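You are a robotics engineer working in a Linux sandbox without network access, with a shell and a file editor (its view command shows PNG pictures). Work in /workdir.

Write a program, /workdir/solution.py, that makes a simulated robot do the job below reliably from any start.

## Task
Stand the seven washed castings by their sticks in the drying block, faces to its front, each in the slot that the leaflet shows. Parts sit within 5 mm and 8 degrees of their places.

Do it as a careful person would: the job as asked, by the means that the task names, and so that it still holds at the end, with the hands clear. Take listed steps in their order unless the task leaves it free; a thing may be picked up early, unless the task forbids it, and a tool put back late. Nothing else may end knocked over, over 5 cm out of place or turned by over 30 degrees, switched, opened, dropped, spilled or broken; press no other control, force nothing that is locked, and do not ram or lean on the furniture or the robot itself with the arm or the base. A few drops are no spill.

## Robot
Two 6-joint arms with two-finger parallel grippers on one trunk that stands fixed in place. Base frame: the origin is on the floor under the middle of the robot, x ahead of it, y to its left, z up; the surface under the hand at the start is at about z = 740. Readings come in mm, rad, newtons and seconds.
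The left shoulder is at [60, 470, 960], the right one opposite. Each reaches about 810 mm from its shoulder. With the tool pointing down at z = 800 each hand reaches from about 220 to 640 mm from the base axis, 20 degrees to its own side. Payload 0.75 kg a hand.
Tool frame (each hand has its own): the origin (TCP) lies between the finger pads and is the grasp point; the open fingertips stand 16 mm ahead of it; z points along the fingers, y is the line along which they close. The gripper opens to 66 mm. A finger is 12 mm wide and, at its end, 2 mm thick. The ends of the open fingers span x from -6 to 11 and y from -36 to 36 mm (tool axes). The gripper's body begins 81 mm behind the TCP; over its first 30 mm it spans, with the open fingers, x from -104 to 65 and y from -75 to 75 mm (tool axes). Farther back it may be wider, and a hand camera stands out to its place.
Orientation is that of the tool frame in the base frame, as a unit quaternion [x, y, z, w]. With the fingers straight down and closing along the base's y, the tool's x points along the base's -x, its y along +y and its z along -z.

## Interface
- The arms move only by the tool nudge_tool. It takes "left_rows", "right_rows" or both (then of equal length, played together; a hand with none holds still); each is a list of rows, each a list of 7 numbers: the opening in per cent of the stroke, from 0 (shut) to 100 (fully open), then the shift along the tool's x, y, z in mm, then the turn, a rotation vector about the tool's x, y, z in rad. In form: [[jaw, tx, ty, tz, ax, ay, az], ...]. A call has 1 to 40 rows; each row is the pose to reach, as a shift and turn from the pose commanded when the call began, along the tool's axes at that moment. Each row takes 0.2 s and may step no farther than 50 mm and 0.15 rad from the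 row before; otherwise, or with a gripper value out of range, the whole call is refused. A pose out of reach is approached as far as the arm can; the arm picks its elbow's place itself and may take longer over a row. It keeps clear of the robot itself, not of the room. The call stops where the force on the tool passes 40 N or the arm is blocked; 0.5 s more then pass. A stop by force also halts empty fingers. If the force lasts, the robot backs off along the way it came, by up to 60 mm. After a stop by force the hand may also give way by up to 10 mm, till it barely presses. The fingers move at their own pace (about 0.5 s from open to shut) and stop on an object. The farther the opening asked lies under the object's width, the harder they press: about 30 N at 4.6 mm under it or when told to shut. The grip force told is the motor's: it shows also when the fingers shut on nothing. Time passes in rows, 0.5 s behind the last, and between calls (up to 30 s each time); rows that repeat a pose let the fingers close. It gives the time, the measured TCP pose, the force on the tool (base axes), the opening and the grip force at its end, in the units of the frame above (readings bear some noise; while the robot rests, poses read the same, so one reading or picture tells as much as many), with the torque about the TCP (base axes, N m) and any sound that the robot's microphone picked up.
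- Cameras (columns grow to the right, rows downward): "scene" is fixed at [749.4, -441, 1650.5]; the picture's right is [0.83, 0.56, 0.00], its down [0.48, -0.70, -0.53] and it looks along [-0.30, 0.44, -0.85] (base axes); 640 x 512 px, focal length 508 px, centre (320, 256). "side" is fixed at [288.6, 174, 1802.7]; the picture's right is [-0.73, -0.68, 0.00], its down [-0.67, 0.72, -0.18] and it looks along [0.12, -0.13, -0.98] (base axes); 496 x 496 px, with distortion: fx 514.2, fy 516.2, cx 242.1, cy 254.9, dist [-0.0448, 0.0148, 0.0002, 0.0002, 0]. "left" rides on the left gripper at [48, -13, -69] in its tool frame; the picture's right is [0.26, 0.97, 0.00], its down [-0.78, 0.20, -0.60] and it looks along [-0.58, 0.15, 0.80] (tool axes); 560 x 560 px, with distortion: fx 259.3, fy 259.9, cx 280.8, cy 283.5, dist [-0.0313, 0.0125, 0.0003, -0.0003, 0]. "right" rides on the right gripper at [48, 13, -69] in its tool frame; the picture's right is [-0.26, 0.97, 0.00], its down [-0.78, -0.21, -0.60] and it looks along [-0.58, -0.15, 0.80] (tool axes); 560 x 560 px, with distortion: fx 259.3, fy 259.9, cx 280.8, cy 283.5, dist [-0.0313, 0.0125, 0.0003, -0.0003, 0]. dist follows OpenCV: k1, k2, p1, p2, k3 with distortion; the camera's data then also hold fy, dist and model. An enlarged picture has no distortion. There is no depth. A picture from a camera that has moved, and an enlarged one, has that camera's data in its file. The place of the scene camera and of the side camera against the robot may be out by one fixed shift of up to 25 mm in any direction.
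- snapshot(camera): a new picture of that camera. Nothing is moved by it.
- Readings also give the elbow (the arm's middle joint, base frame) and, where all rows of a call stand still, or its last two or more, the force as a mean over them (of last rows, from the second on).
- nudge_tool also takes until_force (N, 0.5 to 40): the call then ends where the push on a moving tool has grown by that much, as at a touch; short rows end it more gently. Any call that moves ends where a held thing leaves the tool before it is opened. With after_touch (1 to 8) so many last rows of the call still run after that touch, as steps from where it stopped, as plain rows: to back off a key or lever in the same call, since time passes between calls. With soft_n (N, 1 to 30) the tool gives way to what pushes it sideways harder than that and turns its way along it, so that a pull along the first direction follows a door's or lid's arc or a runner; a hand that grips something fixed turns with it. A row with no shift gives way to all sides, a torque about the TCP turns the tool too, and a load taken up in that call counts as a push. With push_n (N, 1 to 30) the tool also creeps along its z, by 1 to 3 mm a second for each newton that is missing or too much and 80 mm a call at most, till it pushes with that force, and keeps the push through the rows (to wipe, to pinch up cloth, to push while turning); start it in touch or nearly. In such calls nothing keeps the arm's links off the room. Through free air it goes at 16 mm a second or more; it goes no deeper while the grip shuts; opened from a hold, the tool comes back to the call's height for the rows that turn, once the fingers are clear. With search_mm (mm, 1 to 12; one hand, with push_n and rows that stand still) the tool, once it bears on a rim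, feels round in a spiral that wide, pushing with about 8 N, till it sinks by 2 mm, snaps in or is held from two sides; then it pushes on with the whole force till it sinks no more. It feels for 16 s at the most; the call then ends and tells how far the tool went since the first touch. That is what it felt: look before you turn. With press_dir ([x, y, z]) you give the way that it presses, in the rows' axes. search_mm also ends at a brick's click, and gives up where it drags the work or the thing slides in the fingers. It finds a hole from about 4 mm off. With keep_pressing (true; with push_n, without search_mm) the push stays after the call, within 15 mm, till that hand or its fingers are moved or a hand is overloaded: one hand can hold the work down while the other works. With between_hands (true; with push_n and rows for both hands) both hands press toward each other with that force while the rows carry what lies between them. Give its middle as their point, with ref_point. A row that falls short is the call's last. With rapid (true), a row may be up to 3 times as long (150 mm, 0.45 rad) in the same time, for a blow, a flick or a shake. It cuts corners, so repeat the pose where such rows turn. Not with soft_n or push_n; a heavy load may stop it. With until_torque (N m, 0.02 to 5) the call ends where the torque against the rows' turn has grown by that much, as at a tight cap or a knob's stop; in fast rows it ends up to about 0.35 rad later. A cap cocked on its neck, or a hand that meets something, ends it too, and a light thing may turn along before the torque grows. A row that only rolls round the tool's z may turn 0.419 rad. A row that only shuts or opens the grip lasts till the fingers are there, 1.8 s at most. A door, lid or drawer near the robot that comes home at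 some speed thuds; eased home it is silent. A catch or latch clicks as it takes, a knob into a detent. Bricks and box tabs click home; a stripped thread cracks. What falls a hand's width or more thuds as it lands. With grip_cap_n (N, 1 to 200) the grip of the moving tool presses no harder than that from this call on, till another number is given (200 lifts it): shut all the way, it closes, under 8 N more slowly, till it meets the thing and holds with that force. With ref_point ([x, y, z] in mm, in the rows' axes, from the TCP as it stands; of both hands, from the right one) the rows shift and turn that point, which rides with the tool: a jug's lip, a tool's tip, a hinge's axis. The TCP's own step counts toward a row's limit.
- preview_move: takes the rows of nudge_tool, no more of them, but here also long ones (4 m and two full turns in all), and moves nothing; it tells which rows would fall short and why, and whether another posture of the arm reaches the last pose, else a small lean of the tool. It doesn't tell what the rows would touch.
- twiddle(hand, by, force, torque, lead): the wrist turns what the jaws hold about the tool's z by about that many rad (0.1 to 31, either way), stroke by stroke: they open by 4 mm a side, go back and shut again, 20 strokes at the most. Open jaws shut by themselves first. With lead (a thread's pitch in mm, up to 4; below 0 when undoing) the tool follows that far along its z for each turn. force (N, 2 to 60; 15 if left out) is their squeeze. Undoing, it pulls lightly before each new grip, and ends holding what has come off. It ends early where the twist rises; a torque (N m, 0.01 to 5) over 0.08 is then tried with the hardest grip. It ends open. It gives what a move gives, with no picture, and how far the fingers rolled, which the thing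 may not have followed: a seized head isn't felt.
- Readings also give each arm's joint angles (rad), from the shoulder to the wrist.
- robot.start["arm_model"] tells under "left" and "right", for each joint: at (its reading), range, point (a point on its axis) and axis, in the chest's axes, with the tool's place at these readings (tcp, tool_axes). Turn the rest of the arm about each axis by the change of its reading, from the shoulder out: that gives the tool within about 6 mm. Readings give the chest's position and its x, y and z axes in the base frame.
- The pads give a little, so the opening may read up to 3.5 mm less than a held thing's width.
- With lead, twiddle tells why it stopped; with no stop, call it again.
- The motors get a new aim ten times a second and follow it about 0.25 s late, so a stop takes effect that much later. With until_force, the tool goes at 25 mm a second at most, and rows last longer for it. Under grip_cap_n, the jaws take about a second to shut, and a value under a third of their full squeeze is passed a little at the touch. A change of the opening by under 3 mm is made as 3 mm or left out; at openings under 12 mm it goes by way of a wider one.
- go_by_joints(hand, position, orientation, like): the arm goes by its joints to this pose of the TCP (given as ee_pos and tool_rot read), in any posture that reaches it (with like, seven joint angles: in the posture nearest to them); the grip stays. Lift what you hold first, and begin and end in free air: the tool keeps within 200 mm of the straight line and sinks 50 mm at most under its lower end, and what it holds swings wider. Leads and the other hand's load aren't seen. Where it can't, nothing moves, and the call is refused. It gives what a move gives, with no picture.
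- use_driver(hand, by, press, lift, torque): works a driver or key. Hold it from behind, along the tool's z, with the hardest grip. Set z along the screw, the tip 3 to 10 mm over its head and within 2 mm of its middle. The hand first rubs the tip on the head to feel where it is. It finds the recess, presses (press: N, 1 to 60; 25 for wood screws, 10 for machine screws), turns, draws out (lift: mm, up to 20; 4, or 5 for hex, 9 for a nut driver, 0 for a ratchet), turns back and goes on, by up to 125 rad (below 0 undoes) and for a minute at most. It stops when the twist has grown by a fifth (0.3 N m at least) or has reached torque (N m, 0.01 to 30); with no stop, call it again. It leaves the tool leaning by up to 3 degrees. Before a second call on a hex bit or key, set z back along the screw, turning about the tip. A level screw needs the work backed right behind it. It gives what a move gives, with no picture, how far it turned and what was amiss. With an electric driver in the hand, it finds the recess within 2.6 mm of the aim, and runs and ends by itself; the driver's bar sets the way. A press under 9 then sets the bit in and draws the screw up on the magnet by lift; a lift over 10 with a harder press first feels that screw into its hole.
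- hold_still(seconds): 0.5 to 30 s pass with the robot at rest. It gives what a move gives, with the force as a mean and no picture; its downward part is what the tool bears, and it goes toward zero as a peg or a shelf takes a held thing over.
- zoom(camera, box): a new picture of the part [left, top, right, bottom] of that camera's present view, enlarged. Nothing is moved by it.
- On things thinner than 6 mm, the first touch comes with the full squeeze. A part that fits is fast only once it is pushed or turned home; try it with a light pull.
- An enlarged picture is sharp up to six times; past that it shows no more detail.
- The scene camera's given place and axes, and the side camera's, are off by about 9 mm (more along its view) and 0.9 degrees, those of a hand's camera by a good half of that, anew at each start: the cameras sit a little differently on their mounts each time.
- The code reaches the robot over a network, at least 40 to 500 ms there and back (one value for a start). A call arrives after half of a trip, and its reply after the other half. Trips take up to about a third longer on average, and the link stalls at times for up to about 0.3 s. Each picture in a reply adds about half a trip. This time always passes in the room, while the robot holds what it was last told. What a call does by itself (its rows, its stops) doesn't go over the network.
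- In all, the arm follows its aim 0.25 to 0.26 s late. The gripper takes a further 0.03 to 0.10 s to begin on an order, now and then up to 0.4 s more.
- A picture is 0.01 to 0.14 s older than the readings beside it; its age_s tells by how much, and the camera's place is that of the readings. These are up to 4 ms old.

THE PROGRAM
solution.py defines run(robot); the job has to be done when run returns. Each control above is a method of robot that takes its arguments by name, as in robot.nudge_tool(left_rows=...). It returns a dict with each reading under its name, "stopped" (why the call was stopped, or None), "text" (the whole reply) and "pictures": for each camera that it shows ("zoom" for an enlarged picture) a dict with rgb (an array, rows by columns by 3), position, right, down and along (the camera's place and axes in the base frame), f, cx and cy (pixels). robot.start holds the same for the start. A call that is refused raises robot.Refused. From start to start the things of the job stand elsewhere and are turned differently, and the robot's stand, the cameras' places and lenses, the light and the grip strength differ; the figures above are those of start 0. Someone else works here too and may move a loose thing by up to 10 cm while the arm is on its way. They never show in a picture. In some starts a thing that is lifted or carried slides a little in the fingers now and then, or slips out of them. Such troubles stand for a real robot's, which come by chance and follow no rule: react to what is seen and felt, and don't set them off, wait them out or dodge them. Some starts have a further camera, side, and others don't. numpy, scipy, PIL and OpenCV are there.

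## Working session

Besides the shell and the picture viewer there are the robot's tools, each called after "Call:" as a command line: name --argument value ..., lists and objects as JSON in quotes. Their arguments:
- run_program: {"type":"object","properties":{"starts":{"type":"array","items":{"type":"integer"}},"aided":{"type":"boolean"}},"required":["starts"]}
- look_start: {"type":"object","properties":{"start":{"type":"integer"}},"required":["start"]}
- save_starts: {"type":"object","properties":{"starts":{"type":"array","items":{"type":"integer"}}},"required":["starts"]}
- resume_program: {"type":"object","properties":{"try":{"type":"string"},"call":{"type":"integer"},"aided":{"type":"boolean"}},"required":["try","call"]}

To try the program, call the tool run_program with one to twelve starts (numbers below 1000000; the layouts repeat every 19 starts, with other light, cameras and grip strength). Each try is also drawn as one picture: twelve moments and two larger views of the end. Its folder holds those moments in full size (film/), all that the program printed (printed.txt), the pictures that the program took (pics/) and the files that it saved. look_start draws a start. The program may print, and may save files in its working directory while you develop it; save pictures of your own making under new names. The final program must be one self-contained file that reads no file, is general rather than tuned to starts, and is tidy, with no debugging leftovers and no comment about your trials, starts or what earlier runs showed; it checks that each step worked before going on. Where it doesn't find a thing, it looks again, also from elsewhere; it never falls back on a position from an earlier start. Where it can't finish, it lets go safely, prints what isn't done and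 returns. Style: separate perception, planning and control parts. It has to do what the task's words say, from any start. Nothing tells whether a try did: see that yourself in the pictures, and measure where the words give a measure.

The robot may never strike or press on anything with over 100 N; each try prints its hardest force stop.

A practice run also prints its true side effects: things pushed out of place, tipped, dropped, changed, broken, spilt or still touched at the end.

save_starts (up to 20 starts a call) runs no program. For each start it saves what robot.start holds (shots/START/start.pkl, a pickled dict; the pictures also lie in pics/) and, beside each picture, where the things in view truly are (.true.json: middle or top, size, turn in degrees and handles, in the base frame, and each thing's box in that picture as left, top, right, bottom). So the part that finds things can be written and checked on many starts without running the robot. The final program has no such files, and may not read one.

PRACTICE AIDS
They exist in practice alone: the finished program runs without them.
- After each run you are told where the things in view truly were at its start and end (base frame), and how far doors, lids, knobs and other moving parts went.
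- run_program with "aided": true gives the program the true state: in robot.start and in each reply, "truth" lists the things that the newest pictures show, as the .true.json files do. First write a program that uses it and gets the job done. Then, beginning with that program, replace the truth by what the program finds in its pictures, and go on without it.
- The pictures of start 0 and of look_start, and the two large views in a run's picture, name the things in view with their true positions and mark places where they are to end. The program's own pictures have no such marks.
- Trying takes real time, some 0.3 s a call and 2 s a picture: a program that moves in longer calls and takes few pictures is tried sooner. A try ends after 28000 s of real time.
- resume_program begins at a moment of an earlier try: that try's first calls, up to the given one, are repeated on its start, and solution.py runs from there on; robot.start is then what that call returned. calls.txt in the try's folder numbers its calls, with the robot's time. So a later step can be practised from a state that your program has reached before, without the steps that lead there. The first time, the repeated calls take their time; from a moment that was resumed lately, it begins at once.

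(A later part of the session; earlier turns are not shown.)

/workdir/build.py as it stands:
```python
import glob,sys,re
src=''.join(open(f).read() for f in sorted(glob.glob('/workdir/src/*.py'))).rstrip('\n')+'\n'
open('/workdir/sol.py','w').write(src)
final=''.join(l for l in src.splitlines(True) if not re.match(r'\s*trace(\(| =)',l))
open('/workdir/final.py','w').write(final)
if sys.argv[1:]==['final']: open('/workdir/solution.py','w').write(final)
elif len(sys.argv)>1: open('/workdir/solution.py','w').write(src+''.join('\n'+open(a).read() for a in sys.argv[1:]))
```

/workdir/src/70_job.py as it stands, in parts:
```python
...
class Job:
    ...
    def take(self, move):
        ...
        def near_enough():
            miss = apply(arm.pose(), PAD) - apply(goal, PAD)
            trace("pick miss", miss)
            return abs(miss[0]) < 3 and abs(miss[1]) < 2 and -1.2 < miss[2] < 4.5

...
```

```bash
cd /workdir && cat src/50_plan.py src/60_arm.py
```

```text
# ---- gripping a stick ----

def grip_pose(pose, along, lean):
    """The tool's pose that pinches a lying stick's edges that far from its tip.

    The fingertips stay off the board, unless the stick lies too low for that.
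    """
    tool = pose @ pointing((along, 0, 0), lean) @ frame(-PAD)
    tips = apply(tool, np.vstack([on_finger(FINGER_OUTLINE, GRIP_OPENING, side) for side in (1, -1)]))
    floor = floor_height(tips).max()
    lowest = np.clip(apply(pose, (along, 0, 0))[2] - 3.5, floor, floor + TIP_CLEARANCE)
    return tool @ frame((0, 0, max(0.0, lowest - tips[:, 2].min()) / tool[2, 2]))


def backed(tool, height, slope=0.55):
    """The tool's pose on its way up from a stick: it draws back towards the stick's tip as it rises."""
    back = unit(np.cross((0, 0, 1), tool[:3, 1]))
    return shifted(tool, slope * max(0.0, height - 18) * back + (0, 0, height))


@dataclass
class Move:
    """An arm takes a casting by its stick and puts it in its slot or, given a rest, down on the rails."""
    arm: "Arm"
    casting: Casting
    along: float
    lean: float
    cost: float
    rest: np.ndarray = None

    def tool(self, pose):
        return grip_pose(pose, self.along, self.lean)


def grips(arms, casting, pose, alongs, leans):
    """The grips within reach, the best first: near the first along and lean, deep in the pads, not at full stretch."""
    def strays(value, values):
        return ((value - values[0]) / (values[1] - values[0])) ** 2

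    moves = []
    for along, degrees in itertools.product(alongs, leans):
        tool = grip_pose(pose, along, degrees * DEG)
        depth = grip_depth(inverse(tool) @ pose)
        cost = strays(along, alongs) + strays(degrees, leans) / 2 + (depth - PAD[2]) / 2
        cost += (depth > FIRM_GRIP) * (4 + abs(degrees) / 3)
        for arm in arms:
            spare = arm.spare_reach(tool)
            if spare > SPARE_REACH and depth < SHALLOWEST_GRIP:
                moves.append(Move(arm, casting, along, degrees * DEG, cost + max(0.0, 25 - spare) / 15))
    return sorted(moves, key=lambda move: move.cost)


def can_come_down(scene, arm, casting, tool, pose):
    """Whether the hand can come down to this pose, at the stick of a casting that lies at pose, and go up again."""
    obstacles = np.vstack([scene.obstacles, apply(pose, casting_points(casting)[0])])
    return passable(arm, [backed(tool, height) for height in (0, 18, 45, 75, HOVER)], obstacles)


def way_up(scene, arm, tool):
    """Where a lift from this pose ends: as straight above it as there is room for, to keep the load over the rails."""
    for slope in (0.0, 0.15, 0.3):
        if passable(arm, [backed(tool, height, slope) for height in (45, 75, HOVER)], scene.obstacles):
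            return backed(tool, HOVER, slope)
    return backed(tool, HOVER)


def can_stand(scene, arm, casting, held):
    """Whether the arm can stand a casting that it holds like this in its slot."""
    stages = ((-SLOT_DEPTH, 0), (10, 0), SLOT_LOOKS[0])
    tools = [standing(scene.block, casting, *stage) @ inverse(held) for stage in stages]
    return (STANDING_GRIP[0] < gripped_at(held) < STANDING_GRIP[1] and 0 < lean_of(held) < 38 * DEG
            and grip_depth(held) < FIRM_GRIP and passable(arm, tools, scene.obstacles))


def still_fits(scene, move, planned):
    """Whether a move that was planned for a casting at one pose can be made where the casting lies now."""
    pose, others = scene.poses[move.casting], scene.without(move.casting)
    change, tool = difference(pose, planned), move.tool(pose)
    if np.linalg.norm(change[:3]) < 4 and np.linalg.norm(change[3:]) < 3 * DEG:
        return True
    return (grip_depth(inverse(tool) @ pose) < SHALLOWEST_GRIP
            and can_come_down(others, move.arm, move.casting, tool, pose))


# ---- laying a casting down on the rails, for the other hand or for a better grip ----

def free_rests(scene, casting, near_y, yaws=(0, 12, -12, 22, -22)):
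    """The poses at which a casting can lie on the rails, each with a cost: small if straight and clear of things."""
    others = at_height(scene.obstacles[len(fixed_points()[0]):, :2], RAIL_Z + FACE_Z / 2)
    body, rests = load_piece(casting, np.eye(4)), []
    for (_, far, right, left), yaw in itertools.product(RAILS, np.array(yaws) * DEG):
        for y in np.arange(right + 10, left - 9, 10.0):
            pose = flat(far, y, yaw, RAIL_Z + STICK_HALF_THICK) @ frame((-REST_REACH, 0, 0))
            inside = min(y - right, left - y, pose[1, 3] - right, left - pose[1, 3], 25.0)
            if inside <= 8:
                continue
            gap = min(25.0, body.gap(apply(inverse(pose), others[np.abs(others[:, 1] - y) < 110]) * (1, 1, 0)))
            if gap > 7:
                cost = abs(yaw) / (15 * DEG) + (25 - gap) / 10 + (25 - inside) / 20 + abs(y - near_y) / 800
                rests.append((cost, pose))
    return rests


def useful_rests(scene, arms, casting, rests):
    """Those rests from which a casting can go straight to its slot, the best first, with that move's cost added."""
    level = flat(0, 0, 0, RAIL_Z + STICK_HALF_THICK)
    options = []
    for arm, (along, lean) in itertools.product(arms, ((50, 25), (50, 21), (50, 17), (45, 17), (45, 13))):
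        tool = inverse(level) @ grip_pose(level, along, lean * DEG)
        if can_stand(scene, arm, casting, inverse(tool)):
            spares = [arm.spare_reach(pose @ tool) for _, pose in rests]
            options += [(cost + (25 - lean) ** 2 / 32 + max(0.0, 30 - spare) / 15, arm, pose, pose @ tool)
                        for (cost, pose), spare in zip(rests, spares) if spare > SPARE_REACH + 5]
    for cost, arm, pose, tool in sorted(options, key=lambda option: option[0]):
        if can_come_down(scene, arm, casting, tool, pose):
            yield cost, pose


def tipped(casting, rest, pitch, roll):
    """The pose of a casting that is tilted so and touches the ground; let go, it would sink back on to this rest."""
    points = np.vstack(casting_points(casting))
    pose = rest @ frame(rotation=turn((0, pitch, 0)) @ turn((roll, 0, 0)))
    heights = apply(pose, points)[:, 2]
    foot = points[heights < heights.min() + 2].mean(axis=0)
    pose = shifted(pose, apply(rest, foot) - apply(pose, foot))
    placed = apply(pose, points)
    return raised(pose, (ground_height(placed, ()) - placed[:, 2]).max() + STICK_HALF_THICK)


def way_down(scene, arms, arm, casting, held, rest=None):
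    """Where an arm can lay down a casting that it holds like this, and the tool's pose for letting go; or None.

    The casting is laid as level as the hand can bring it.  One that hangs down is left with its far end on the mat.
    """
    rests = sorted(free_rests(scene, casting, arm.pose()[1, 3], yaws=(0,)), key=lambda rated: rated[0])
    choices = [] if rest is None else [rest]
    choices += [pose for _, pose in [*itertools.islice(useful_rests(scene, arms, casting, rests), 12), *rests]]
    tilts = sorted(itertools.product(range(-20, 71, 10), range(-60, 61, 15)),
                   key=lambda tilt: np.hypot(tilt[0] - 1, 1.3 * tilt[1]))
    for least, most in ((0, 12), (12, 35), (35, 55), (55, 76)):
        for pose, tilt in itertools.product(choices, (tilt for tilt in tilts if least <= np.hypot(*tilt) < most)):
            touching = tipped(casting, pose, *np.array(tilt) * DEG) @ inverse(held)
            for tool in (raised(touching, short) for short in (0, 3, 7)):
                if (passable(arm, [tool, raised(tool, 30), backed(tool, HOVER, 0.3)], scene.obstacles)
                        and can_come_down(scene, arm, casting, tool, pose)):
                    return pose, tool
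    return None


# ---- choosing the next move ----

def direct_move(scene, arms, casting, pose):
    """The best move that takes a casting from this pose straight to its slot, or None."""
    return next((move for move in grips(arms, casting, pose, (50, 45, 55, 60), (25, 21, 17, 13, 29))
                 if can_stand(scene, move.arm, casting, inverse(move.tool(pose)) @ pose)
                 and can_come_down(scene, move.arm, casting, move.tool(pose), pose)), None)


def carrying_move(scene, arms, casting, pose, rests):
    """The move that takes a casting from this pose to the first of these (cost, rest) that it can reach, or None."""
    moves = grips(arms, casting, pose, (50, 34, 58, 42, 26), (10, 25, 0, -10, -20, -30))

    @functools.lru_cache(None)
    def can_take(k):
        return can_come_down(scene, moves[k].arm, casting, moves[k].tool(pose), pose)

    for cost, rest in itertools.islice(rests, 40):
        for k, move in enumerate(moves):
            if can_take(k) and can_come_down(scene, move.arm, casting, move.tool(rest), rest):
                return replace(move, cost=RELAY_COST + move.cost / 2 + cost, rest=rest)
    return None


def best_move(scene, arms, casting):
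    """The move that brings a casting to its slot, or that leaves it ready for that; None if there is none."""
    pose, others = scene.poses[casting], scene.without(casting)
    moves = [direct_move(others, arms, casting, pose)]
    if moves[0] is None or moves[0].cost > RELAY_COST + 1:
        rests = useful_rests(others, arms, casting, free_rests(others, casting, pose[1, 3]))
        moves.append(carrying_move(others, arms, casting, pose, rests))
    return min(filter(None, moves), key=lambda move: move.cost, default=None)


def room_making_move(scene, arms, due):
    """A move along the rails after which some casting can be brought to its slot, or None."""
    for casting in due:
        others = scene.without(casting)
        for rest in free_rests(others, casting, 0.0, yaws=(0,))[::2]:
            move = carrying_move(others, arms, casting, scene.poses[casting], [rest])
            if move and any(best_move(scene.with_pose(casting, move.rest), arms, other) for other in due):
                return move
    return None


def next_move(scene, arms, due):
    """The first move of the cheapest order in which these castings can be stood up; None if there is none."""
    due = [casting for casting in due if casting in scene.poses]

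    @functools.lru_cache(None)
    def cheapest(left):
        after = functools.reduce(Scene.with_standing, set(due) - left, scene)
        best = (100.0 * len(left), None)
        for move in sorted(filter(None, (best_move(after, arms, casting) for casting in due if casting in left)),
                           key=lambda move: move.cost):
            if move.cost < best[0] - 1 and move.cost + cheapest(left - {move.casting})[0] < best[0] - 1:
                best = (move.cost + cheapest(left - {move.casting})[0], move)
        return best

    return cheapest(frozenset(due))[1] or room_making_move(scene, arms, due)


# ======================================================================================================
# Control
# ======================================================================================================

# How far each joint comes to rest from its aim after turning forward (first row) and back: unloaded, and per kg m.
SLACK = np.array([[-2.2, -5.3, -2.0, -1.4, -3.0, -2.8], [3.4, 11.3, 17.0, 1.7, 3.4, 3.6]]) / 1000
SAG = np.array([[0, 10.4, 0, 153, 150, 0], [0, 38.6, 0, 153, 150, 0]]) / 1000
# How far each joint has to turn to be sure to slide, and how far it is shaken to keep it from sticking.
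RUN_UP = np.array([7, 14, 12, 14, 14, 14]) / 1000
SHAKE = np.array([4.5, 0, 12, 7, 9, 7]) / 1000
SHOULDER = np.array([0, 1.0, 0, 0, 0, 0])
# A first guess at an arm's state (the base's x, y, z and yaw in the world, and six joint offsets), and its doubt.
FIRST_GUESS = np.r_[-420.0, np.zeros(9)]
FIRST_DOUBT = np.r_[60, 60, 3, np.array([3, 1.5, 2, 2, 3, 2, 2]) * DEG]
PICTURE_SIZE, MOST_ROWS = 560, 40
GENTLE_GRIP, FULL_GRIP = 4.0, 200.0


class Trouble(Exception):
    """A step that didn't work."""


# A step can also fail in its sums, on a picture that shows too little.
MISHAPS = (Trouble, ValueError, ArithmeticError)


class Arm:
    """One arm with its hand and camera.

    Its readings are some degrees off, so it keeps an estimate of the base's place in the world and of each joint's
    offset, which every look at the mat or the block improves.  Its joints stick, so each aim is set off by the slack
    that the joint is known to have.  load is the (casting, hold) in its fingers, if any.
    """

    def __init__(self, robot, side):
        self.robot, self.side = robot, side
        self.sign = 1 if side == "left" else -1
        self.chain = Chain(robot.start["arm_model"][side], robot.start["chest position"])
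        self.read(robot.start)
        self.aim, self.trim = self.joints, np.zeros((2, 6))
        self.jaws, self.load = FULL_OPENING, None
        self.lens = View(robot.start["pictures"][side], np.eye(4))
        self.told_mount = inverse(self.chain.pose(self.joints)) @ picture_pose(robot.start["pictures"][side])
        self.mount, self.cast = self.told_mount, None
        self.state, self.doubt = FIRST_GUESS, np.diag(FIRST_DOUBT ** 2)

    # ---- where the arm is ----

    def read(self, reply):
        told = frame(reply[f"{self.side}_ee_pos"], Rotation.from_quat(reply[f"{self.side}_tool_rot"]).as_matrix())
        self.joints = self.chain.polish(told, np.array(reply[f"{self.side}_joint angles"])[Chain.USED])
        self.opening = reply[f"{self.side}_opening"]

    def base(self, state=None):
        x, y, z, yaw = (self.state if state is None else state)[:4]
        return flat(x, y, yaw, z)

    def pose_at(self, joints, state=None):
        state = self.state if state is None else state
        return self.base(state) @ self.chain.pose(joints + state[4:])

    def pose(self):
        return self.pose_at(self.joints)

    def own_side(self, x, y, z, lean):
        """A pose in the base frame, with y counted to this arm's side and the lean in degrees."""
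        return pointing((x, self.sign * y, z), lean * DEG)

    def solve(self, pose):
        """The joint readings at which the tool is at this pose, or None."""
        joints = self.chain.solve(inverse(self.base()) @ pose)
        return None if joints is None else joints - self.state[4:]

    def joints_for(self, pose):
        joints = self.solve(pose)
        if joints is None:
            raise Trouble(f"the {self.side} arm can't reach that far")
        return joints

    def spare_reach(self, pose):
        return self.chain.spare_reach(inverse(self.base()) @ pose)

    def camera_slopes(self, state):
        """The camera's pose in this state, and how it changes with the state."""
        camera = self.pose_at(self.joints, state) @ self.mount
        return camera, derivative(lambda s: difference(self.pose_at(self.joints, s) @ self.mount, camera), state,
                                  np.r_[np.full(3, 0.1), np.full(7, 1e-4)])

    def camera_doubt(self):
        slopes = self.camera_slopes(self.state)[1]
        return slopes @ self.doubt @ slopes.T

    def learn(self, seen, noise):
        """Take in a measured pose of the camera, unless it is beyond belief.  Gives whether it was taken in."""
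        state = self.state
        for _ in range(3):
            camera, slopes = self.camera_slopes(state)
            surprise = difference(seen, camera) + slopes @ (state - self.state)
            firmness = np.linalg.inv(slopes @ self.doubt @ slopes.T + noise)
            gain = self.doubt @ slopes.T @ firmness
            state = self.state + gain @ surprise
        trace("learn", self.side, (surprise * [1, 1, 1, 57.3, 57.3, 57.3]).round(2), round(surprise @ firmness @ surprise), (np.sqrt(np.diag(noise)) * [1, 1, 1, 57.3, 57.3, 57.3]).round(2))
        trace("fix", self.side, self.joints, seen, noise, self.mount)
        if surprise @ firmness @ surprise > 30:
            return False
        self.state, self.doubt = state, self.doubt - gain @ slopes @ self.doubt
        return True

    # ---- looking ----

    def box_around(self, points, margin=12):
        """The square part of the camera's picture that shows these points of the world."""
        pixels = np.clip(self.placed(self.lens).project(points), 0, PICTURE_SIZE)
        size = np.clip(np.ptp(pixels, axis=0).max() + 2 * margin, 94, PICTURE_SIZE)
        corner = np.clip((pixels.min(axis=0) + pixels.max(axis=0) - size) / 2, 0, PICTURE_SIZE - size)
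        return [int(value) for value in (*corner, *(corner + size))]

    def picture(self, box=None):
        if box is None:
            picture = self.robot.snapshot(camera=self.side)["pictures"][self.side]
        else:
            picture = self.robot.zoom(camera=self.side, box=box)["pictures"]["zoom"]
        self.joints = self.chain.polish(picture_pose(picture) @ inverse(self.told_mount), self.joints)
        trace("picture", self, picture)
        return picture

    def look(self, box=None):
        """A view, in the world frame, of all that the camera shows or of this part of it."""
        view = View(self.picture(box), self.pose() @ self.mount)
        hide_fingers(view, self.mount, self.opening)
        set_tones(view, mat_colour(view) if self.cast is None else self.cast)
        return view

    def look_at_stick(self, held):
        """A close view, in the tool frame, of a stick that is held like this."""
        ends = apply(self.pose() @ held, [(-6, 0, 0), (gripped_at(held), 0, 0)])
        return self.look(self.box_around(ends)).at(self.mount)

    def placed(self, view):
        """A view taken where the arm stands, at the camera's pose as it is now estimated."""
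        return view.at(self.pose() @ self.mount)

    def fix_on_mat(self, view):
        """Learn where the arm is from a view of the mat."""
        found = locate_on_board(view, self.camera_doubt())
        return found is not None and self.learn(found[0], found[1] + spread_of(0.1, 0.03 * DEG))

    def fix_on_block(self, view, block):
        """Learn where the arm is from a view, past the held stick, of the marks on the block."""
        shaft = apply(self.pose() @ self.load[1], at_height(rectangle((35, 0), (36, STICK_HALF_WIDTH + 1)), 0.0))
        found = locate_at_block(without_things(view, [shaft]), block, self.camera_doubt())
        return found is not None and self.learn(found[0], found[1] + spread_of(0.05, 0.02 * DEG))

    # ---- moving ----

    def call(self, control, **arguments):
        try:
            reply = control(**arguments)
        except self.robot.Refused as refusal:
            raise Trouble(f"the {self.side} arm refused to move: {refusal}") from refusal
        self.read(reply)
        return reply

    def play(self, aims, **options):
        """Command these joint aims, one a row or more where they lie far apart, and complain if the robot stops."""
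        def rows_between(start, end):
            sizes = np.linalg.norm(difference(self.chain.pose(end), self.chain.pose(start)).reshape(2, 3), axis=1)
            return np.linspace(start, end, int((sizes / (45, 0.135)).max()) + 2)[1:]

        aims = np.vstack([rows_between(start, end) for start, end in zip((self.aim, *aims), aims)])
        for batch in np.split(aims, range(MOST_ROWS, len(aims), MOST_ROWS)):
            before, origin = self.joints, inverse(self.chain.pose(self.aim))
            rows = [[100 * self.jaws / FULL_OPENING, *step[:3, 3].tolist(), *turn_vector(step[:3, :3]).tolist()]
                    for step in (origin @ self.chain.pose(aim) for aim in batch)]
            reply = self.call(self.robot.nudge_tool, **{f"{self.side}_rows": rows}, **options)
            self.aim = self.joints if reply["stopped"] else batch[-1]
            self.doubt[4:, 4:] += np.diag((0.7 * DEG) ** 2 * np.abs(self.joints - before) + (0.02 * DEG) ** 2)
            trace("play", self, reply)
            if reply["stopped"]:
                raise Trouble(f"the {self.side} arm was stopped: {reply['stopped']}")

    def jump(self, pose):
        """Go by the joints to a pose of the base frame, in free air."""
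        joints = self.chain.solve(pose)
        if joints is None:
            raise Trouble(f"the {self.side} arm can't reach that far")
        self.call(self.robot.go_by_joints, hand=self.side, position=pose[:3, 3].tolist(),
                  orientation=Rotation.from_matrix(pose[:3, :3]).as_quat().tolist(),
                  like=np.insert(joints, 2, 0.0).tolist())
        self.aim = joints

    def regain_aim(self):
        """After a stop the robot's aim is only roughly known; a move by the joints makes it known again."""
        self.jump(self.chain.pose(self.joints))

    def aim_for(self, joints, ways):
        """The aim at which the joints come to rest here, after turning forward (1) or back (-1); 0 is in between."""
        forward, back = SLACK + SAG * self.chain.loads(joints) + self.trim
        return joints - (forward + back) / 2 - ways * (forward - back) / 2

    def follow(self, path, pace, touching=False):
        """Go along a path of joint readings, at most pace mm a row.  In free air, learn from how its end is missed."""
        path = np.array([self.joints, *self.chain.paced([self.joints, *path], pace)])
        rows = np.arange(len(path))
        turns = path[np.minimum(rows + 2, rows[-1])] - path[np.maximum(rows - 3, 0)]
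        aims = [self.aim_for(joints, np.tanh(turning / 0.002)) for joints, turning in zip(path, turns)]
        self.play(aims + aims[-1:])
        trace("follow", self.side, path[-1], turns[-1], self.joints, self.aim, self.trim, touching)
        if not touching:
            slid = np.array([turns[-1], -turns[-1]]) > 0.005
            self.trim = np.clip(self.trim + 0.7 * slid * (self.joints - path[-1]), -0.012, 0.012)

    def slide(self, *poses, pace, touching=False):
        """Go straight through these poses."""
        self.follow([self.joints_for(pose) for pose in line_between(self.pose(), *poses)], pace, touching)

    def home_in(self, goal, near_enough):
        """Come down to the goal with a run-up of every joint, again and again till near_enough() says so."""
        joints = self.joints_for(goal)
        turns = joints - self.joints_for(raised(goal, 8))
        for _ in range(8):
            self.follow([joints - np.sign(turns) * np.maximum(np.abs(turns), RUN_UP)], 8)
            self.follow([joints], 6)
            if near_enough():
                return True
        return False

    def shoulder_way(self, point):
        """How a point of the tool moves for each rad that the shoulder alone bends forward."""
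        return (apply(self.pose_at(self.joints + 0.001 * SHOULDER), point) - apply(self.pose(), point)) / 0.001

    def bow(self, drop, point=(0, 0, 0)):
        """Lower a point of the tool by the shoulder alone.  The other joints stay stuck, so its way is well known."""
        self.play([self.aim - SHOULDER * drop / self.shoulder_way(point)[2]] * 2)

    def bow_to(self, height, slack):
        """Bow until the tool is no more than slack over this height.  Gives whether it got there."""
        for _ in range(4):
            if self.pose()[2, 3] < height + slack:
                break
            self.bow(self.pose()[2, 3] - height)
        trace("bow to", round(self.pose()[2, 3] - height, 1))
        return self.pose()[2, 3] < height + slack

    def press(self, goal):
        """Press down towards a pose.  All joints but the shoulder shake, so as to give way to what guides the load."""
        aim = self.aim_for(self.joints_for(goal), SHOULDER)
        self.play([aim + side * SHAKE for side in (0, 1, 1, -1, -1, 1, 1, -1, -1, 0, 0)])

    def relax(self):
        """Stop pressing on whatever the hand touches."""
        self.play([self.aim_for(self.joints, 0)] * 2)

    def draw_back(self):
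        """Take the hand away: a load upwards, out of any slot, and level fingers out from under a casting."""
        tool = self.pose()
        level = tool[2, 2] > -0.6 and self.load is None
        self.slide(tool @ frame((0, 0, -35)) if level else raised(tool, 32), pace=8, touching=True)
        self.slide(shifted(self.pose(), (-30, 0, 25)), pace=15, touching=True)
        self.regain_aim()

    # ---- the fingers ----

    def holds_something(self):
        return self.jaws == 0 and self.opening > 0.5

    def set_jaws(self, opening):
        self.jaws = opening
        self.play([self.aim] * 2)

    def pinch(self):
        """Shut the fingers gently, since a knock would roll a stick between them, and only then firmly."""
        self.jaws = 0
        self.play([self.aim] * 5, grip_cap_n=GENTLE_GRIP)
        self.play([self.aim] * 2, grip_cap_n=FULL_GRIP)

    def let_go(self, opening=GRIP_OPENING):
        self.load = None
        self.set_jaws(opening)

    def set_down(self, height):
        """The last way to be rid of a load: go down until it touches, or the tool is at this height, and let go."""
        while self.pose()[2, 3] > height + 5:
            last = self.pose()[2, 3]
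            self.slide(raised(self.pose(), max(height - last, -12)), pace=4, touching=True)
            if self.pose()[2, 3] > last - 3:
                break
        self.relax()
        self.let_go()
```

```bash
cd /workdir && sed -i 's/-1.2 < miss\[2\] < 4.5/-2.3 < miss[2] < 4.5/' src/70_job.py && grep -n "2.3 < miss" src/70_job.py && python build.py dev.py && python lint.py final.py; cat lg.sh; cat dev.py
```

```text
150:            return abs(miss[0]) < 3 and abs(miss[1]) < 2 and -2.3 < miss[2] < 4.5
unused: []
#!/bin/bash
# lg.sh run from to : log between pictures
sed -n "/\[p$(printf %03d $2) /,/\[p$(printf %03d $3) /p" runs/$1/log.txt | cut -c1-${4:-140}


# ---- development hooks ----
import pickle as _pickle, time as _time
np.set_printoptions(suppress=True, linewidth=220, precision=2)
_LOG, _TXT, _N = [], open("log.txt", "w"), [0]


def trace(*w):
    if w[0] == "picture":
        arm, p = w[1], w[2]; _N[0] += 1
        cv2.imwrite(f"p{_N[0]:03d}.png", p["rgb"][..., ::-1])
        _LOG.append(("picture", _N[0], arm.side, {k: v for k, v in p.items() if k != "rgb"}, arm.pose(), arm.mount, arm.opening, arm.cast, arm.joints, arm.camera_doubt()))
        print(f"  [p{_N[0]:03d} {arm.side} f={p['f']:.0f} tcp {arm.pose()[:3, 3].round(1)}]", file=_TXT)
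    elif w[0] == "play":
        arm, r = w[1], w[2]; h = arm.side
        print(f"  t={r['t']} {h} tcp {arm.pose()[:3, 3].round(1)} o {arm.opening} F {r[h + '_contact_force']} e {(1e3 * (arm.joints - arm.aim)).round().astype(int)} {r['stopped'] or ''} {r.get('sound') or r.get('sounds') or ''}", file=_TXT)
        _LOG.append(("play", h, {k: v for k, v in r.items() if k != "pictures"}, arm.aim, arm.joints))
    elif w[0] in ("fix", "follow", "keep"):
        _LOG.append(w)
        if w[0] == "follow": print("      miss", (1e3 * (w[4] - w[2])).round().astype(int), "turn", (1e3 * w[3]).round().astype(int), file=_TXT)
    else:
        print(*w, file=_TXT)
        if str(w[0]).startswith("EVENT"): print(_N[0], " ".join(map(str, w))[6:70])
    _TXT.flush()


_run = run


def run(robot):
    try:
        _run(robot)
        p = robot.snapshot(camera="scene")["pictures"]["scene"]; cv2.imwrite("end_scene.png", p["rgb"][..., ::-1])
    finally:
        _pickle.dump(_LOG, open("log.pkl", "wb"))


def report(trouble):
    trace("EVENT", trouble if isinstance(trouble, Trouble) else "CRASH " + repr(trouble))
```

Call:
run_program --starts '[131,132,133]'

```text
start 131: the program ran to its end; ended at 1256 s after 615 calls; force stops 0; side effects: none; picture: runs/027_start131/film.png
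truly, at the start (base frame, mm): drying block middle [443.0, -5.0, 771.0], turned -90.0 degrees; washed stone portal middle [379.0, 390.0, 764.0], turned -90.0 degrees; washed brick portal middle [376.0, 260.0, 764.0], turned -90.0 degrees; washed bridge face middle [376.0, -282.0, 764.0], turned -90.0 degrees; washed left-hand stone wall middle [327.0, -87.0, 764.0], turned -90.0 degrees; washed right-hand stone wall middle [383.0, -413.0, 764.0], turned -90.0 degrees; washed left-hand brick wall middle [327.0, 123.0, 764.0], turned -90.0 degrees; washed right-hand brick wall middle [327.0, 12.0, 764.0], turned -90.0 degrees; long work board middle [375.0, -5.0, 750.0], turned -90.0 degrees
truly, at the end (base frame, mm): drying block middle [443.0, -5.0, 771.0], turned -90.0 degrees; washed stone portal middle [416.0, 119.0, 827.0], turned -90.0 degrees; washed brick portal middle [417.0, 7.0, 824.0], turned -90.0 degrees; washed bridge face middle [416.0, -122.0, 824.0], turned -90.0 degrees; washed left-hand stone wall middle [460.0, 131.0, 831.0], turned -90.0 degrees; washed right-hand stone wall middle [460.0, 38.0, 831.0], turned -90.0 degrees; washed left-hand brick wall middle [460.0, -49.0, 831.0], turned -90.0 degrees; washed right-hand brick wall middle [460.0, -141.0, 831.0], turned -90.0 degrees; red lead middle [571.0, 624.0, 742.0]; white lead middle [571.0, 658.0, 742.0]; yellow lead middle [619.0, 607.0, 742.0]; blue lead middle [619.0, 641.0, 742.0]; green lead middle [571.0, 692.0, 742.0]
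23 moved in hand 0 2 0
23 the left-hand brick wall has moved in the fingers
41 the left arm was stopped: stopped in row 8 (left hand): the held
86 the left arm was stopped: stopped in row 7 (left hand): the held
111 moved in hand 0 11 0
116 the right arm was stopped: stopped in row 7 (right hand): the he
130 replan
136 moved in hand 9 -1 2
136 the right-hand stone wall has moved in the fingers
All seven castings stand in their slots.

start 132: the program ran to its end; ended at 752 s after 355 calls; force stops 0; side effects: none; picture: runs/027_start132/film.png
truly, at the start (base frame, mm): drying block middle [444.0, -105.0, 771.0], turned -89.0 degrees; washed stone portal middle [371.0, 289.0, 764.0], turned -89.0 degrees; washed brick portal middle [371.0, 159.0, 764.0], turned -89.0 degrees; washed bridge face middle [382.0, -383.0, 764.0], turned -89.0 degrees; washed left-hand stone wall middle [329.0, -189.0, 764.0], turned -89.0 degrees; washed right-hand stone wall middle [392.0, -514.0, 764.0], turned -89.0 degrees; washed left-hand brick wall middle [325.0, 21.0, 764.0], turned -89.0 degrees; washed right-hand brick wall middle [327.0, -90.0, 764.0], turned -89.0 degrees; long work board middle [376.0, -106.0, 750.0], turned -89.0 degrees; drying leaflet middle [678.0, -157.0, 873.0], turned -95.0 degrees
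truly, at the end (base frame, mm): drying block middle [444.0, -105.0, 771.0], turned -89.0 degrees; washed stone portal middle [414.0, 20.0, 827.0], turned -89.0 degrees; washed brick portal middle [417.0, -93.0, 824.0], turned -89.0 degrees; washed bridge face middle [419.0, -223.0, 824.0], turned -89.0 degrees; washed left-hand stone wall middle [458.0, 31.0, 831.0], turned -89.0 degrees; washed right-hand stone wall middle [461.0, -60.0, 831.0], turned -87.0 degrees; washed left-hand brick wall middle [461.0, -149.0, 831.0], turned -89.0 degrees; washed right-hand brick wall middle [463.0, -240.0, 831.0], turned -89.0 degrees; yellow plug middle [340.0, 508.0, 746.0], turned -91.0 degrees; blue plug middle [340.0, 542.0, 746.0], turned -91.0 degrees; red lead middle [571.0, 524.0, 742.0]; white lead middle [571.0, 558.0, 742.0]; green lead middle [571.0, 592.0, 742.0]; yellow lead middle [619.0, 507.0, 742.0]; long work board middle [376.0, -106.0, 750.0], turned -89.0 degrees; blue lead middle [619.0, 541.0, 742.0]
73 moved in hand 0 -3 0
74 moved in hand 0 2 0
All seven castings stand in their slots.

start 133: the program ran to its end; ended at 1570 s after 737 calls; force stops 0; side effects: none; picture: runs/027_start133/film.png
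truly, at the start (base frame, mm): drying block middle [493.0, -5.0, 771.0], turned -90.0 degrees; washed stone portal middle [429.0, 390.0, 764.0], turned -90.0 degrees; washed brick portal middle [426.0, 260.0, 764.0], turned -90.0 degrees; washed bridge face middle [426.0, -282.0, 764.0], turned -90.0 degrees; washed left-hand stone wall middle [377.0, -87.0, 764.0], turned -90.0 degrees; washed right-hand stone wall middle [433.0, -413.0, 764.0], turned -90.0 degrees; washed left-hand brick wall middle [377.0, 123.0, 764.0], turned -90.0 degrees; washed right-hand brick wall middle [377.0, 12.0, 764.0], turned -90.0 degrees; long work board middle [425.0, -5.0, 750.0], turned -90.0 degrees
truly, at the end (base frame, mm): drying block middle [493.0, -5.0, 771.0], turned -90.0 degrees; washed stone portal middle [466.0, 120.0, 827.0], turned -90.0 degrees; washed brick portal middle [466.0, 7.0, 824.0], turned -90.0 degrees; washed bridge face middle [466.0, -122.0, 824.0], turned -90.0 degrees; washed left-hand stone wall middle [509.0, 132.0, 831.0], turned -90.0 degrees; washed right-hand stone wall middle [509.0, 39.0, 831.0], turned -90.0 degrees; washed left-hand brick wall middle [371.0, -48.0, 764.0], turned -90.0 degrees; washed right-hand brick wall middle [509.0, -141.0, 831.0], turned -90.0 degrees; red lead middle [621.0, 624.0, 742.0]; white lead middle [621.0, 658.0, 742.0]; yellow lead middle [669.0, 607.0, 742.0]
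31 moved in hand 0 2 0
44 moved in hand 0 2 0
44 the left-hand brick wall has moved in the fingers
82 moved in hand 0 4 0
82 the left-hand brick wall has moved in the fingers
83 moved in hand 0 2 0
112 the left arm was stopped: stopped in row 8 (left hand): the held
154 no move
166 no move
187 the right arm was stopped: stopped in row 7 (right hand): the he
Not done: the left-hand brick wall.
```

```bash
cd /workdir && grep -n "MOVE\|EVENT\|^scene\|lay down" runs/027_start133/log.txt | cut -c1-330
```

```text
84:scene [68.16 -0.01] [] {2: array([-112.,  125.,  761.]), 3: array([-112.,   19.,  761.]), 6: array([ -56., -277.,  761.]), 1: array([ -56., -405.,  761.]), 0: array([-112.,  -85.,  761.]), 5: array([-57., 264., 761.]), 4: array([-56., 395., 761.])}
85:MOVE 1 right 50 29 None
161:MOVE 2 left 55 29 None
194:EVENT moved in hand 0 2 0
195:lay down [-117.  120.  761.] 26.295355315164343 [0. 0. 0.] [-55.22 120.09 769.49]
216:MOVE 2 left 55 29 None
249:lay down [-117.  120.  761.] 29.299649131754524 [0. 0. 0.] [-55.92 119.95 769.48]
270:MOVE 2 left 55 29 None
305:EVENT moved in hand 0 2 0
306:EVENT the left-hand brick wall has moved in the fingers
315:lay down [-117.  120.  761.] 26.797470901232078 [0. 0. 0.] [-54.57 120.05 769.79]
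397:scene [68.18  0.03] [1] {3: array([-112.,   21.,  761.]), 2: array([-118.,  119.,  761.]), 6: array([ -56., -277.,  761.]), 0: array([-112.,  -85.,  761.]), 5: array([-55., 264., 761.]), 4: array([-56., 395., 761.])}
398:MOVE 2 left 55 29 None
430:lay down [-117.  120.  761.] 29.15706675114242 [0. 0. 0.] [-55.49 119.82 767.16]
452:MOVE 2 left 55 29 None
484:lay down [-117.  120.  761.] 28.832969983461567 [0. 0. 0.] [-55.33 119.83 767.22]
505:MOVE 2 left 55 29 None
536:lay down [-117.  120.  761.] 29.171908621025505 [0. 0. 0.] [-56.1  119.82 768.76]
557:MOVE 2 left 55 29 None
592:EVENT moved in hand 0 4 0
593:EVENT the left-hand brick wall has moved in the fingers
602:EVENT moved in hand 0 2 0
603:lay down [-117.  120.  761.] 22.600116766488412 [0. 0. 0.] [-56.67 120.15 769.55]
682:scene [68.1   0.06] [1] {2: array([-118.,  121.,  761.]), 6: array([ -56., -277.,  761.]), 3: array([-112.,   21.,  761.]), 0: array([-114.,  -85.,  761.]), 5: array([-57., 264., 761.]), 4: array([-56., 395., 761.])}
683:MOVE 2 left 55 29 None
714:lay down [-117.  120.  761.] 29.047860511767695 [0. 0. 0.] [-55.29 119.82 768.16]
737:MOVE 2 left 55 29 None
768:lay down [-117.  120.  761.] 29.461048592304866 [0. 0. 0.] [-57.1  119.6  768.86]
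792:MOVE 2 left 55 29 None
820:EVENT the left arm was stopped: stopped in row 8 (left hand): the held thing left the tool; the commanded pose is now the measured one
885:scene [68.11 -0.04] [1] {3: array([-112.,   19.,  761.]), 6: array([ -56., -277.,  761.]), 0: array([-112.,  -85.,  761.]), 5: array([-57., 264., 761.]), 4: array([-56., 395., 761.]), 2: array([-128.,   33.,  767.])}
886:MOVE 3 right 50 0 [ -52. -390.]
927:lay down [ -52. -390.  761.] 0.3771417877922289 [0. 0. 0.] [  -0.21 -390.24  767.23]
948:MOVE 3 right 50 25 None
1019:MOVE 0 left 42 -30 [-117.  150.]
1052:lay down [-117.  150.  761.] -30.077953648108654 [0. 0. 0.] [-77.94 149.92 769.85]
1073:MOVE 0 left 50 25 None
1144:EVENT no move
1212:scene [67.9   0.09] [0, 1, 3] {6: array([ -56., -277.,  761.]), 5: array([-57., 264., 761.]), 4: array([-56., 395., 761.]), 2: array([-128.,   33.,  767.])}
1213:EVENT no move
1266:scene [67.88  0.05] [0, 1, 3] {6: array([ -56., -277.,  761.]), 5: array([-57., 264., 761.]), 4: array([-56., 395., 761.]), 2: array([-126.,   33.,  766.])}
1267:MOVE 2 left 60 25 None
1298:lay down [-117.  -50.  761.] 24.932793723839776 [-14.96  -9.94  -1.31] [-52.47 -46.63 783.12]
1319:MOVE 2 right 50 25 None
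1347:EVENT the right arm was stopped: stopped in row 7 (right hand): the held thing left the tool; the commanded pose is now the measured one
1405:scene [67.84  0.02] [0, 1, 3] {2: array([-118.,  -45.,  761.]), 6: array([ -56., -277.,  761.]), 5: array([-57., 264., 761.]), 4: array([-56., 395., 761.])}
1406:MOVE 5 left 50 25 None
1497:MOVE 6 right 50 25 None
1570:MOVE 4 left 50 25 None
```

View /workdir/runs/027_start133/film.png

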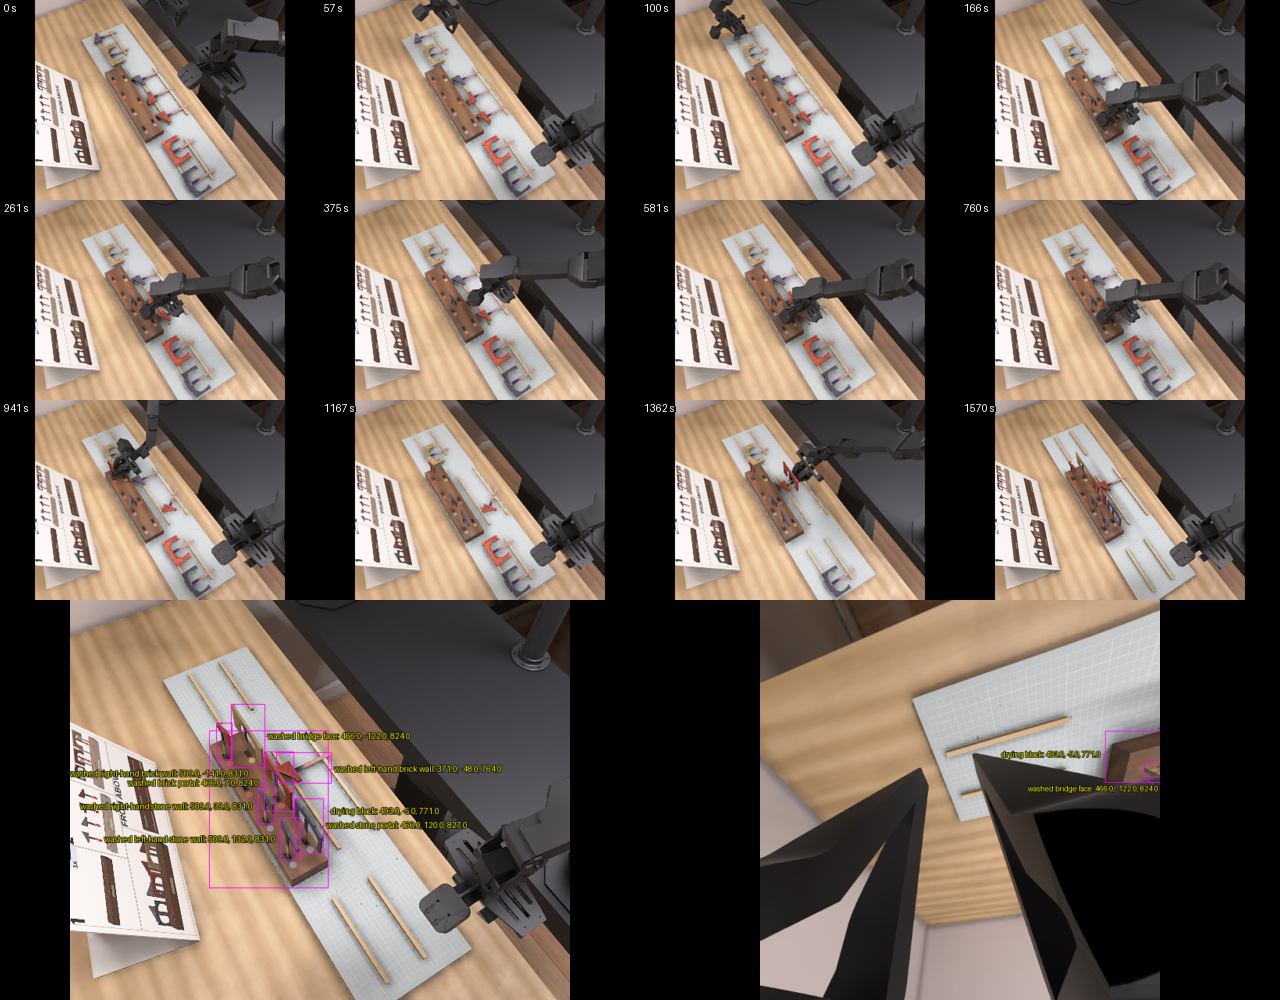

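```bash
cd /workdir && sed -n 161,270p runs/027_start133/log.txt | grep -v "miss \[.*turn" | cut -c1-150; cat src/45_room.py; sed -n 1,5p src/50_plan.py
```

```text
MOVE 2 left 55 29 None
  t=156.2 right tcp [ -92.6 -399.   968.3] o 23.9 F [-0.6, 0.2, -2.6] e [ 8 21 15 -6 -3  7]  
  t=160.2 left tcp [-101.9  125.6  880.2] o 24.3 F [-3.9, 4.0, 0.2] e [ -1  -2  21  -8 -11   1]  
  t=163.1 left tcp [-64.3 124.2 812.9] o 24.3 F [-4.8, 4.7, 1.3] e [ 2  4 16  0 -5  4]  
  [p028 left f=259 tcp [-64.4 124.2 812.6]]
learn left [-1.21 -0.66  0.55  0.01 -0.08 -0.13] 0 [1.27 0.43 0.37 0.14 0.52 0.07]
fit casting [-112.5  124.9  761. ] [-0.  -0.  -0.1] [array([0.89, 0.66]), array([0.44, 0.57])]
  t=166.4 left tcp [-50.8 124.7 783. ] o 24.3 F [-4.2, 3.9, 0.2] e [ 3  2 19 -2 -7  1]  
  [p029 left f=259 tcp [-50.4 124.8 782.8]]
learn left [ 0.45  0.11 -0.45  0.04  0.14  0.  ] 0 [1.01 0.46 0.27 0.16 0.53 0.08]
fit casting [-112.8  124.9  761. ] [-0.   0.  -0.1] [array([0.89, 0.55]), array([0.  , 0.28])]
  t=169.5 left tcp [-51.6 125.2 771.5] o 24.3 F [0.3, -0.6, 1.2] e [ 0  6  1 -5  0 -1]  
  t=171.0 left tcp [-50.6 132.2 775.4] o 24.3 F [4.8, -5.0, -2.2] e [ 2 45  7  1 -9 -8]  
  t=173.1 left tcp [-50.3 124.  769.4] o 24.3 F [-5.0, 4.1, 0.0] e [-2  7 16 -5 -5 -1]  
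pick miss [ 0.78 -0.87  0.38]
bow to 0.4
  t=176.1 left tcp [-50.2 123.  769.4] o 9.7 F [-0.8, 2.1, 1.7] e [-1  6 16 -3 -9  0]  
  t=177.4 left tcp [-50.2 122.9 769.3] o 8.9 F [-0.6, 1.1, 3.1] e [ -2   6  18  -1 -11  -1]  
  [p030 left f=613 tcp [-50.4 122.8 769.2]]
held [ 0.45  0.03 -0.   -0.03 -0.    0.02 -0.09] [0.92 0.95] True
  t=180.6 left tcp [-49.9 122.4 787.7] o 8.9 F [3.4, -3.5, -2.7] e [ 1 47  3 -2 -7 -2]  
  t=183.4 left tcp [-49.6 122.5 879.9] o 8.9 F [0.5, -0.2, -2.4] e [ 1 44 15 -7 -9 -5]  
  [p031 left f=618 tcp [-49.9 122.5 879.9]]
held [-0.   -0.16  0.   -0.12  2.46  0.1   0.06] [0.95 0.98] True
EVENT moved in hand 0 2 0
lay down [-117.  120.  761.] 26.295355315164343 [0. 0. 0.] [-55.22 120.09 769.49]
  t=185.7 left tcp [-49.7 122.7 880.8] o 8.9 F [-2.4, 1.9, -0.8] e [ 0 25  9 -3 -3 -3]  
  t=187.8 left tcp [-82.1 120.5 880. ] o 8.9 F [5.3, -4.1, -1.0] e [-4 45  1  2  2 -3]  
  [p032 left f=600 tcp [-82.1 120.4 879.8]]
held [-0.    0.    0.   -0.01  0.01  0.03  0.05] [0.97 0.81] True
  [p033 left f=475 tcp [-82.2 120.4 879.8]]
learn left [-1.92  0.85  0.14 -0.17 -0.5   0.02] 0 [5.22 1.41 0.47 0.33 1.47 0.07]
  t=192.6 left tcp [-55.5 119.9 800.7] o 8.9 F [-3.5, 4.2, 1.7] e [ 2  4 15  2  2  0]  
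  t=195.4 left tcp [-56.2 120.4 770.8] o 8.9 F [-4.5, 3.9, 1.7] e [ 0 11  6 -2  7  5]  
  t=196.7 left tcp [-55.4 119.5 770. ] o 8.9 F [-2.0, 0.8, 2.6] e [ 1  8  7 -3 -1  3]  
bow to 0.8
  t=198.1 left tcp [-53.9 118.2 772.1] o 8.9 F [-4.0, 4.1, 0.0] e [-1 26 -1 -2  3  0]  
  t=199.6 left tcp [-53.8 118.  772.2] o 23.9 F [0.0, 0.6, 0.3] e [-1 26  0 -1  2 -1]  
  t=201.7 left tcp [-54.9 118.8 787.8] o 23.9 F [5.6, -4.6, -3.1] e [ 1 52 -8  2 -1 -2]  
  t=205.1 left tcp [-108.   119.7  880.2] o 23.9 F [4.0, -3.2, -2.3] e [ 0 43 -1 -4 -3  4]  
MOVE 2 left 55 29 None
  t=207.4 left tcp [-106.   118.3  879.4] o 23.9 F [-4.8, 3.6, -0.4] e [ 6  2 14 -6 -8  1]  
  t=210.2 left tcp [-69.4 120.3 813. ] o 23.9 F [-4.1, 3.8, 0.2] e [ 3  3 18  1 -5  0]  
  [p034 left f=259 tcp [-69.3 120.1 812.9]]
learn left [ 0.01 -0.31 -0.19  0.1   0.07 -0.04] 0 [1.37 0.38 0.27 0.11 0.56 0.07]
fit casting [-115.6  117.8  761. ] [ 0.  0. -0.] [array([0.9 , 0.58]), array([0.68, 0.55])]
  t=213.4 left tcp [-52.9 118.1 783.1] o 23.9 F [-3.8, 3.2, 1.9] e [ 2  2 19  1 -8  2]  
  [p035 left f=259 tcp [-53.1 118.2 782.8]]
learn left [ 0.41  0.42  0.08 -0.11  0.06  0.01] 0 [1.03 0.46 0.29 0.16 0.54 0.08]
fit casting [-115.6  117.9  761. ] [-0.   0.  -0.1] [array([0.95, 0.57])]
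  t=216.4 left tcp [-53.5 117.7 770.8] o 23.9 F [-3.5, 3.8, 2.2] e [-1  6 15 -3 -4  2]  
  t=218.6 left tcp [-53.4 125.2 776.3] o 23.9 F [5.1, -4.6, -1.5] e [ 3 45  1 -1 -4 -1]  
  t=220.7 left tcp [-52.5 117.7 771.1] o 23.9 F [-3.2, 2.8, 1.8] e [-3  7 10 -5  4  0]  
pick miss [ 1.43 -0.13  2.16]
  t=222.0 left tcp [-51.3 116.2 770.2] o 23.9 F [0.8, -0.8, 1.5] e [-3  4  8 -4 -4 -1]  
  t=223.3 left tcp [-53.9 116.9 766.9] o 23.9 F [-5.1, 4.2, 1.1] e [ 0  8  9 -4 -2  2]  
bow to -2.1
  t=226.3 left tcp [-53.8 116.1 766.5] o 9.3 F [-0.1, 0.5, 1.0] e [ 0 10  8 -1 -4 -3]  
  t=227.6 left tcp [-54.  116.4 766.5] o 8.9 F [-4.2, 2.9, 1.1] e [ 0 11  7 -1 -1 -1]  
  [p036 left f=608 tcp [-54.2 116.4 766.3]]
held [ 0.51  0.05 -0.   -0.03 -0.    0.03 -0.1 ] [0.92 0.98] True
  t=230.9 left tcp [-54.7 116.5 783. ] o 8.9 F [0.2, -0.2, -2.4] e [ 1 51  2 -2 -3 -1]  
  t=233.6 left tcp [-53.9 114.9 878.4] o 8.9 F [1.1, -2.2, -2.1] e [ 1 43 14 -1 -9 -1]  
  [p037 left f=613 tcp [-54.  114.8 878.8]]
held [-0.   -0.17  0.   -0.03 -0.05  0.02  0.06] [1.   0.92] True
lay down [-117.  120.  761.] 29.299649131754524 [0. 0. 0.] [-55.92 119.95 769.48]
  t=236.0 left tcp [-53.8 114.8 879.1] o 8.9 F [-1.2, 0.6, -1.0] e [ 0 26  5 -3 -1 -2]  
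  t=238.1 left tcp [-84.4 119.4 878.9] o 8.9 F [2.3, -2.2, -1.3] e [-1 45 -1 -3  3  2]  
  [p038 left f=613 tcp [-84.8 119.3 878.6]]
held [-0.   -0.16  0.    0.04  0.    0.09  0.04] [0.79 0.88] True
  [p039 left f=475 tcp [-84.9 119.3 878.7]]
learn left [-2.03  0.7   0.26 -0.21 -0.47 -0.  ] 0 [6.12 1.46 0.54 0.34 1.72 0.06]
  t=242.9 left tcp [-55.2 121.1 799.5] o 8.9 F [-4.2, 4.0, 0.8] e [ 1  4 18 -2  0  2]  
  t=245.7 left tcp [-54.5 119.8 773.2] o 8.9 F [-3.5, 3.0, 1.5] e [-2  6 10 -4  3  5]  
  t=247.0 left tcp [-54.8 119.2 769.3] o 8.9 F [-1.6, 1.0, 1.6] e [-2  4 12  0 -7  1]  
bow to 0.1
  t=248.3 left tcp [-54.9 119.2 769.2] o 8.9 F [0.0, 0.3, -1.6] e [ 0 26  9 -2 -4  3]  
  t=249.9 left tcp [-55.  119.3 769.7] o 23.9 F [-1.6, 1.7, 0.4] e [-1 26  7 -1 -1  1]  
  t=252.0 left tcp [-55.9 120.  786.6] o 23.9 F [5.1, -4.7, -2.4] e [-2 51 -4  2 -4 -1]  
  t=255.3 left tcp [-106.2  120.8  880.4] o 23.9 F [4.8, -3.8, -0.1] e [-2 42  2 -7 -6 -2]  
MOVE 2 left 55 29 None
# ---- room for the hand ----

class Piece:
    """A convex part of the hand or its load, and the room that it needs."""

    def __init__(self, corners, room):
        hull = ConvexHull(corners)
        self.corners, self.room = hull.points[hull.vertices], room
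        self.planes = np.unique(hull.equations.round(4), axis=0)

    def gap(self, points):
        return (points @ self.planes[:, :3].T + self.planes[:, 3]).max(axis=1).min(initial=np.inf) - self.room


@functools.lru_cache(None)
def hand_pieces(opening=GRIP_OPENING):
    def corners(sections):
        return np.array([(x, y, z) for z, *spans in sections for x in spans[:2] for y in spans[2:]], float)

    fingers = [Piece(on_finger(corners(sections), opening, side), room)
               for room, sections in FINGER_PIECES for side in (1, -1)]
    return fingers + [Piece(corners(sections), room) for room, sections in HAND_PIECES]


def load_piece(casting, *holds):
    """The space that a casting takes up in the tool frame if it is held in any of these ways."""
    return Piece(np.vstack([apply(held, np.vstack(casting_points(casting))) for held in holds]), 0.0)


def spare_room(arm, tool, pieces, obstacles):
    """How much more room than they need the pieces have, with the tool at this pose."""
    near = apply(inverse(tool), obstacles[np.abs(obstacles[:, 1] - tool[1, 3]) < 170])
    corners = apply(tool, np.vstack([piece.corners for piece in pieces]))
    rooms = np.concatenate([np.full(len(piece.corners), piece.room) for piece in pieces])
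    in_base = apply(inverse(arm.base()), corners)
    over_stand = np.maximum(in_base[:, 0] - STAND_X, in_base[:, 2] - STAND_Z)
    over_floor = corners[:, 2] + 1 - floor_height(corners)
    return min((np.minimum(over_floor, over_stand) - rooms).min(), *(piece.gap(near) for piece in pieces))


def passable(arm, tools, obstacles):
    """Whether the arm reaches all these poses with room for its hand."""
    return (all(arm.spare_reach(tool) > SPARE_REACH for tool in tools)
            and all(spare_room(arm, tool, hand_pieces(), obstacles) > 0 for tool in tools)
            and all(arm.solve(tool) is not None for tool in tools))


def line_between(*poses):
    """Poses, close together, on the straight lines through these."""
    line = []
    for start, end in zip(poses, poses[1:]):
        change = difference(end, start)
        count = int(max(np.linalg.norm(change[:3]) / 20, np.linalg.norm(change[3:]) / 0.12)) + 1
        line += [nudged(start, change * (k + 1) / count) for k in range(count)]
    return line


def route(arm, goal, pieces, obstacles):
    """A path of joints to the goal, straight or over the things in between; None if there is none."""
    start, end = arm.pose(), arm.joints_for(goal)
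    wanted = min(15.0, *(spare_room(arm, tool, pieces, obstacles) - 3 for tool in (start, goal)))
    for most_gaps, height, back in itertools.product((0, np.inf), (0, 40, 90, 150), (0, 50)):
        detour = (-back, 0, height)
        line = line_between(start, shifted(start, detour), shifted(goal, detour), goal)[:-1]
        path = [joints for joints in map(arm.solve, line) if joints is not None]
        if len(line) - len(path) <= most_gaps:
            tools = map(arm.pose_at, arm.chain.paced([arm.joints, *path, end], 20))
            if all(spare_room(arm, tool, pieces, obstacles) > wanted for tool in tools):
                return [*path, end]
    return None


# ---- gripping a stick ----

def grip_pose(pose, along, lean):
    """The tool's pose that pinches a lying stick's edges that far from its tip.
```

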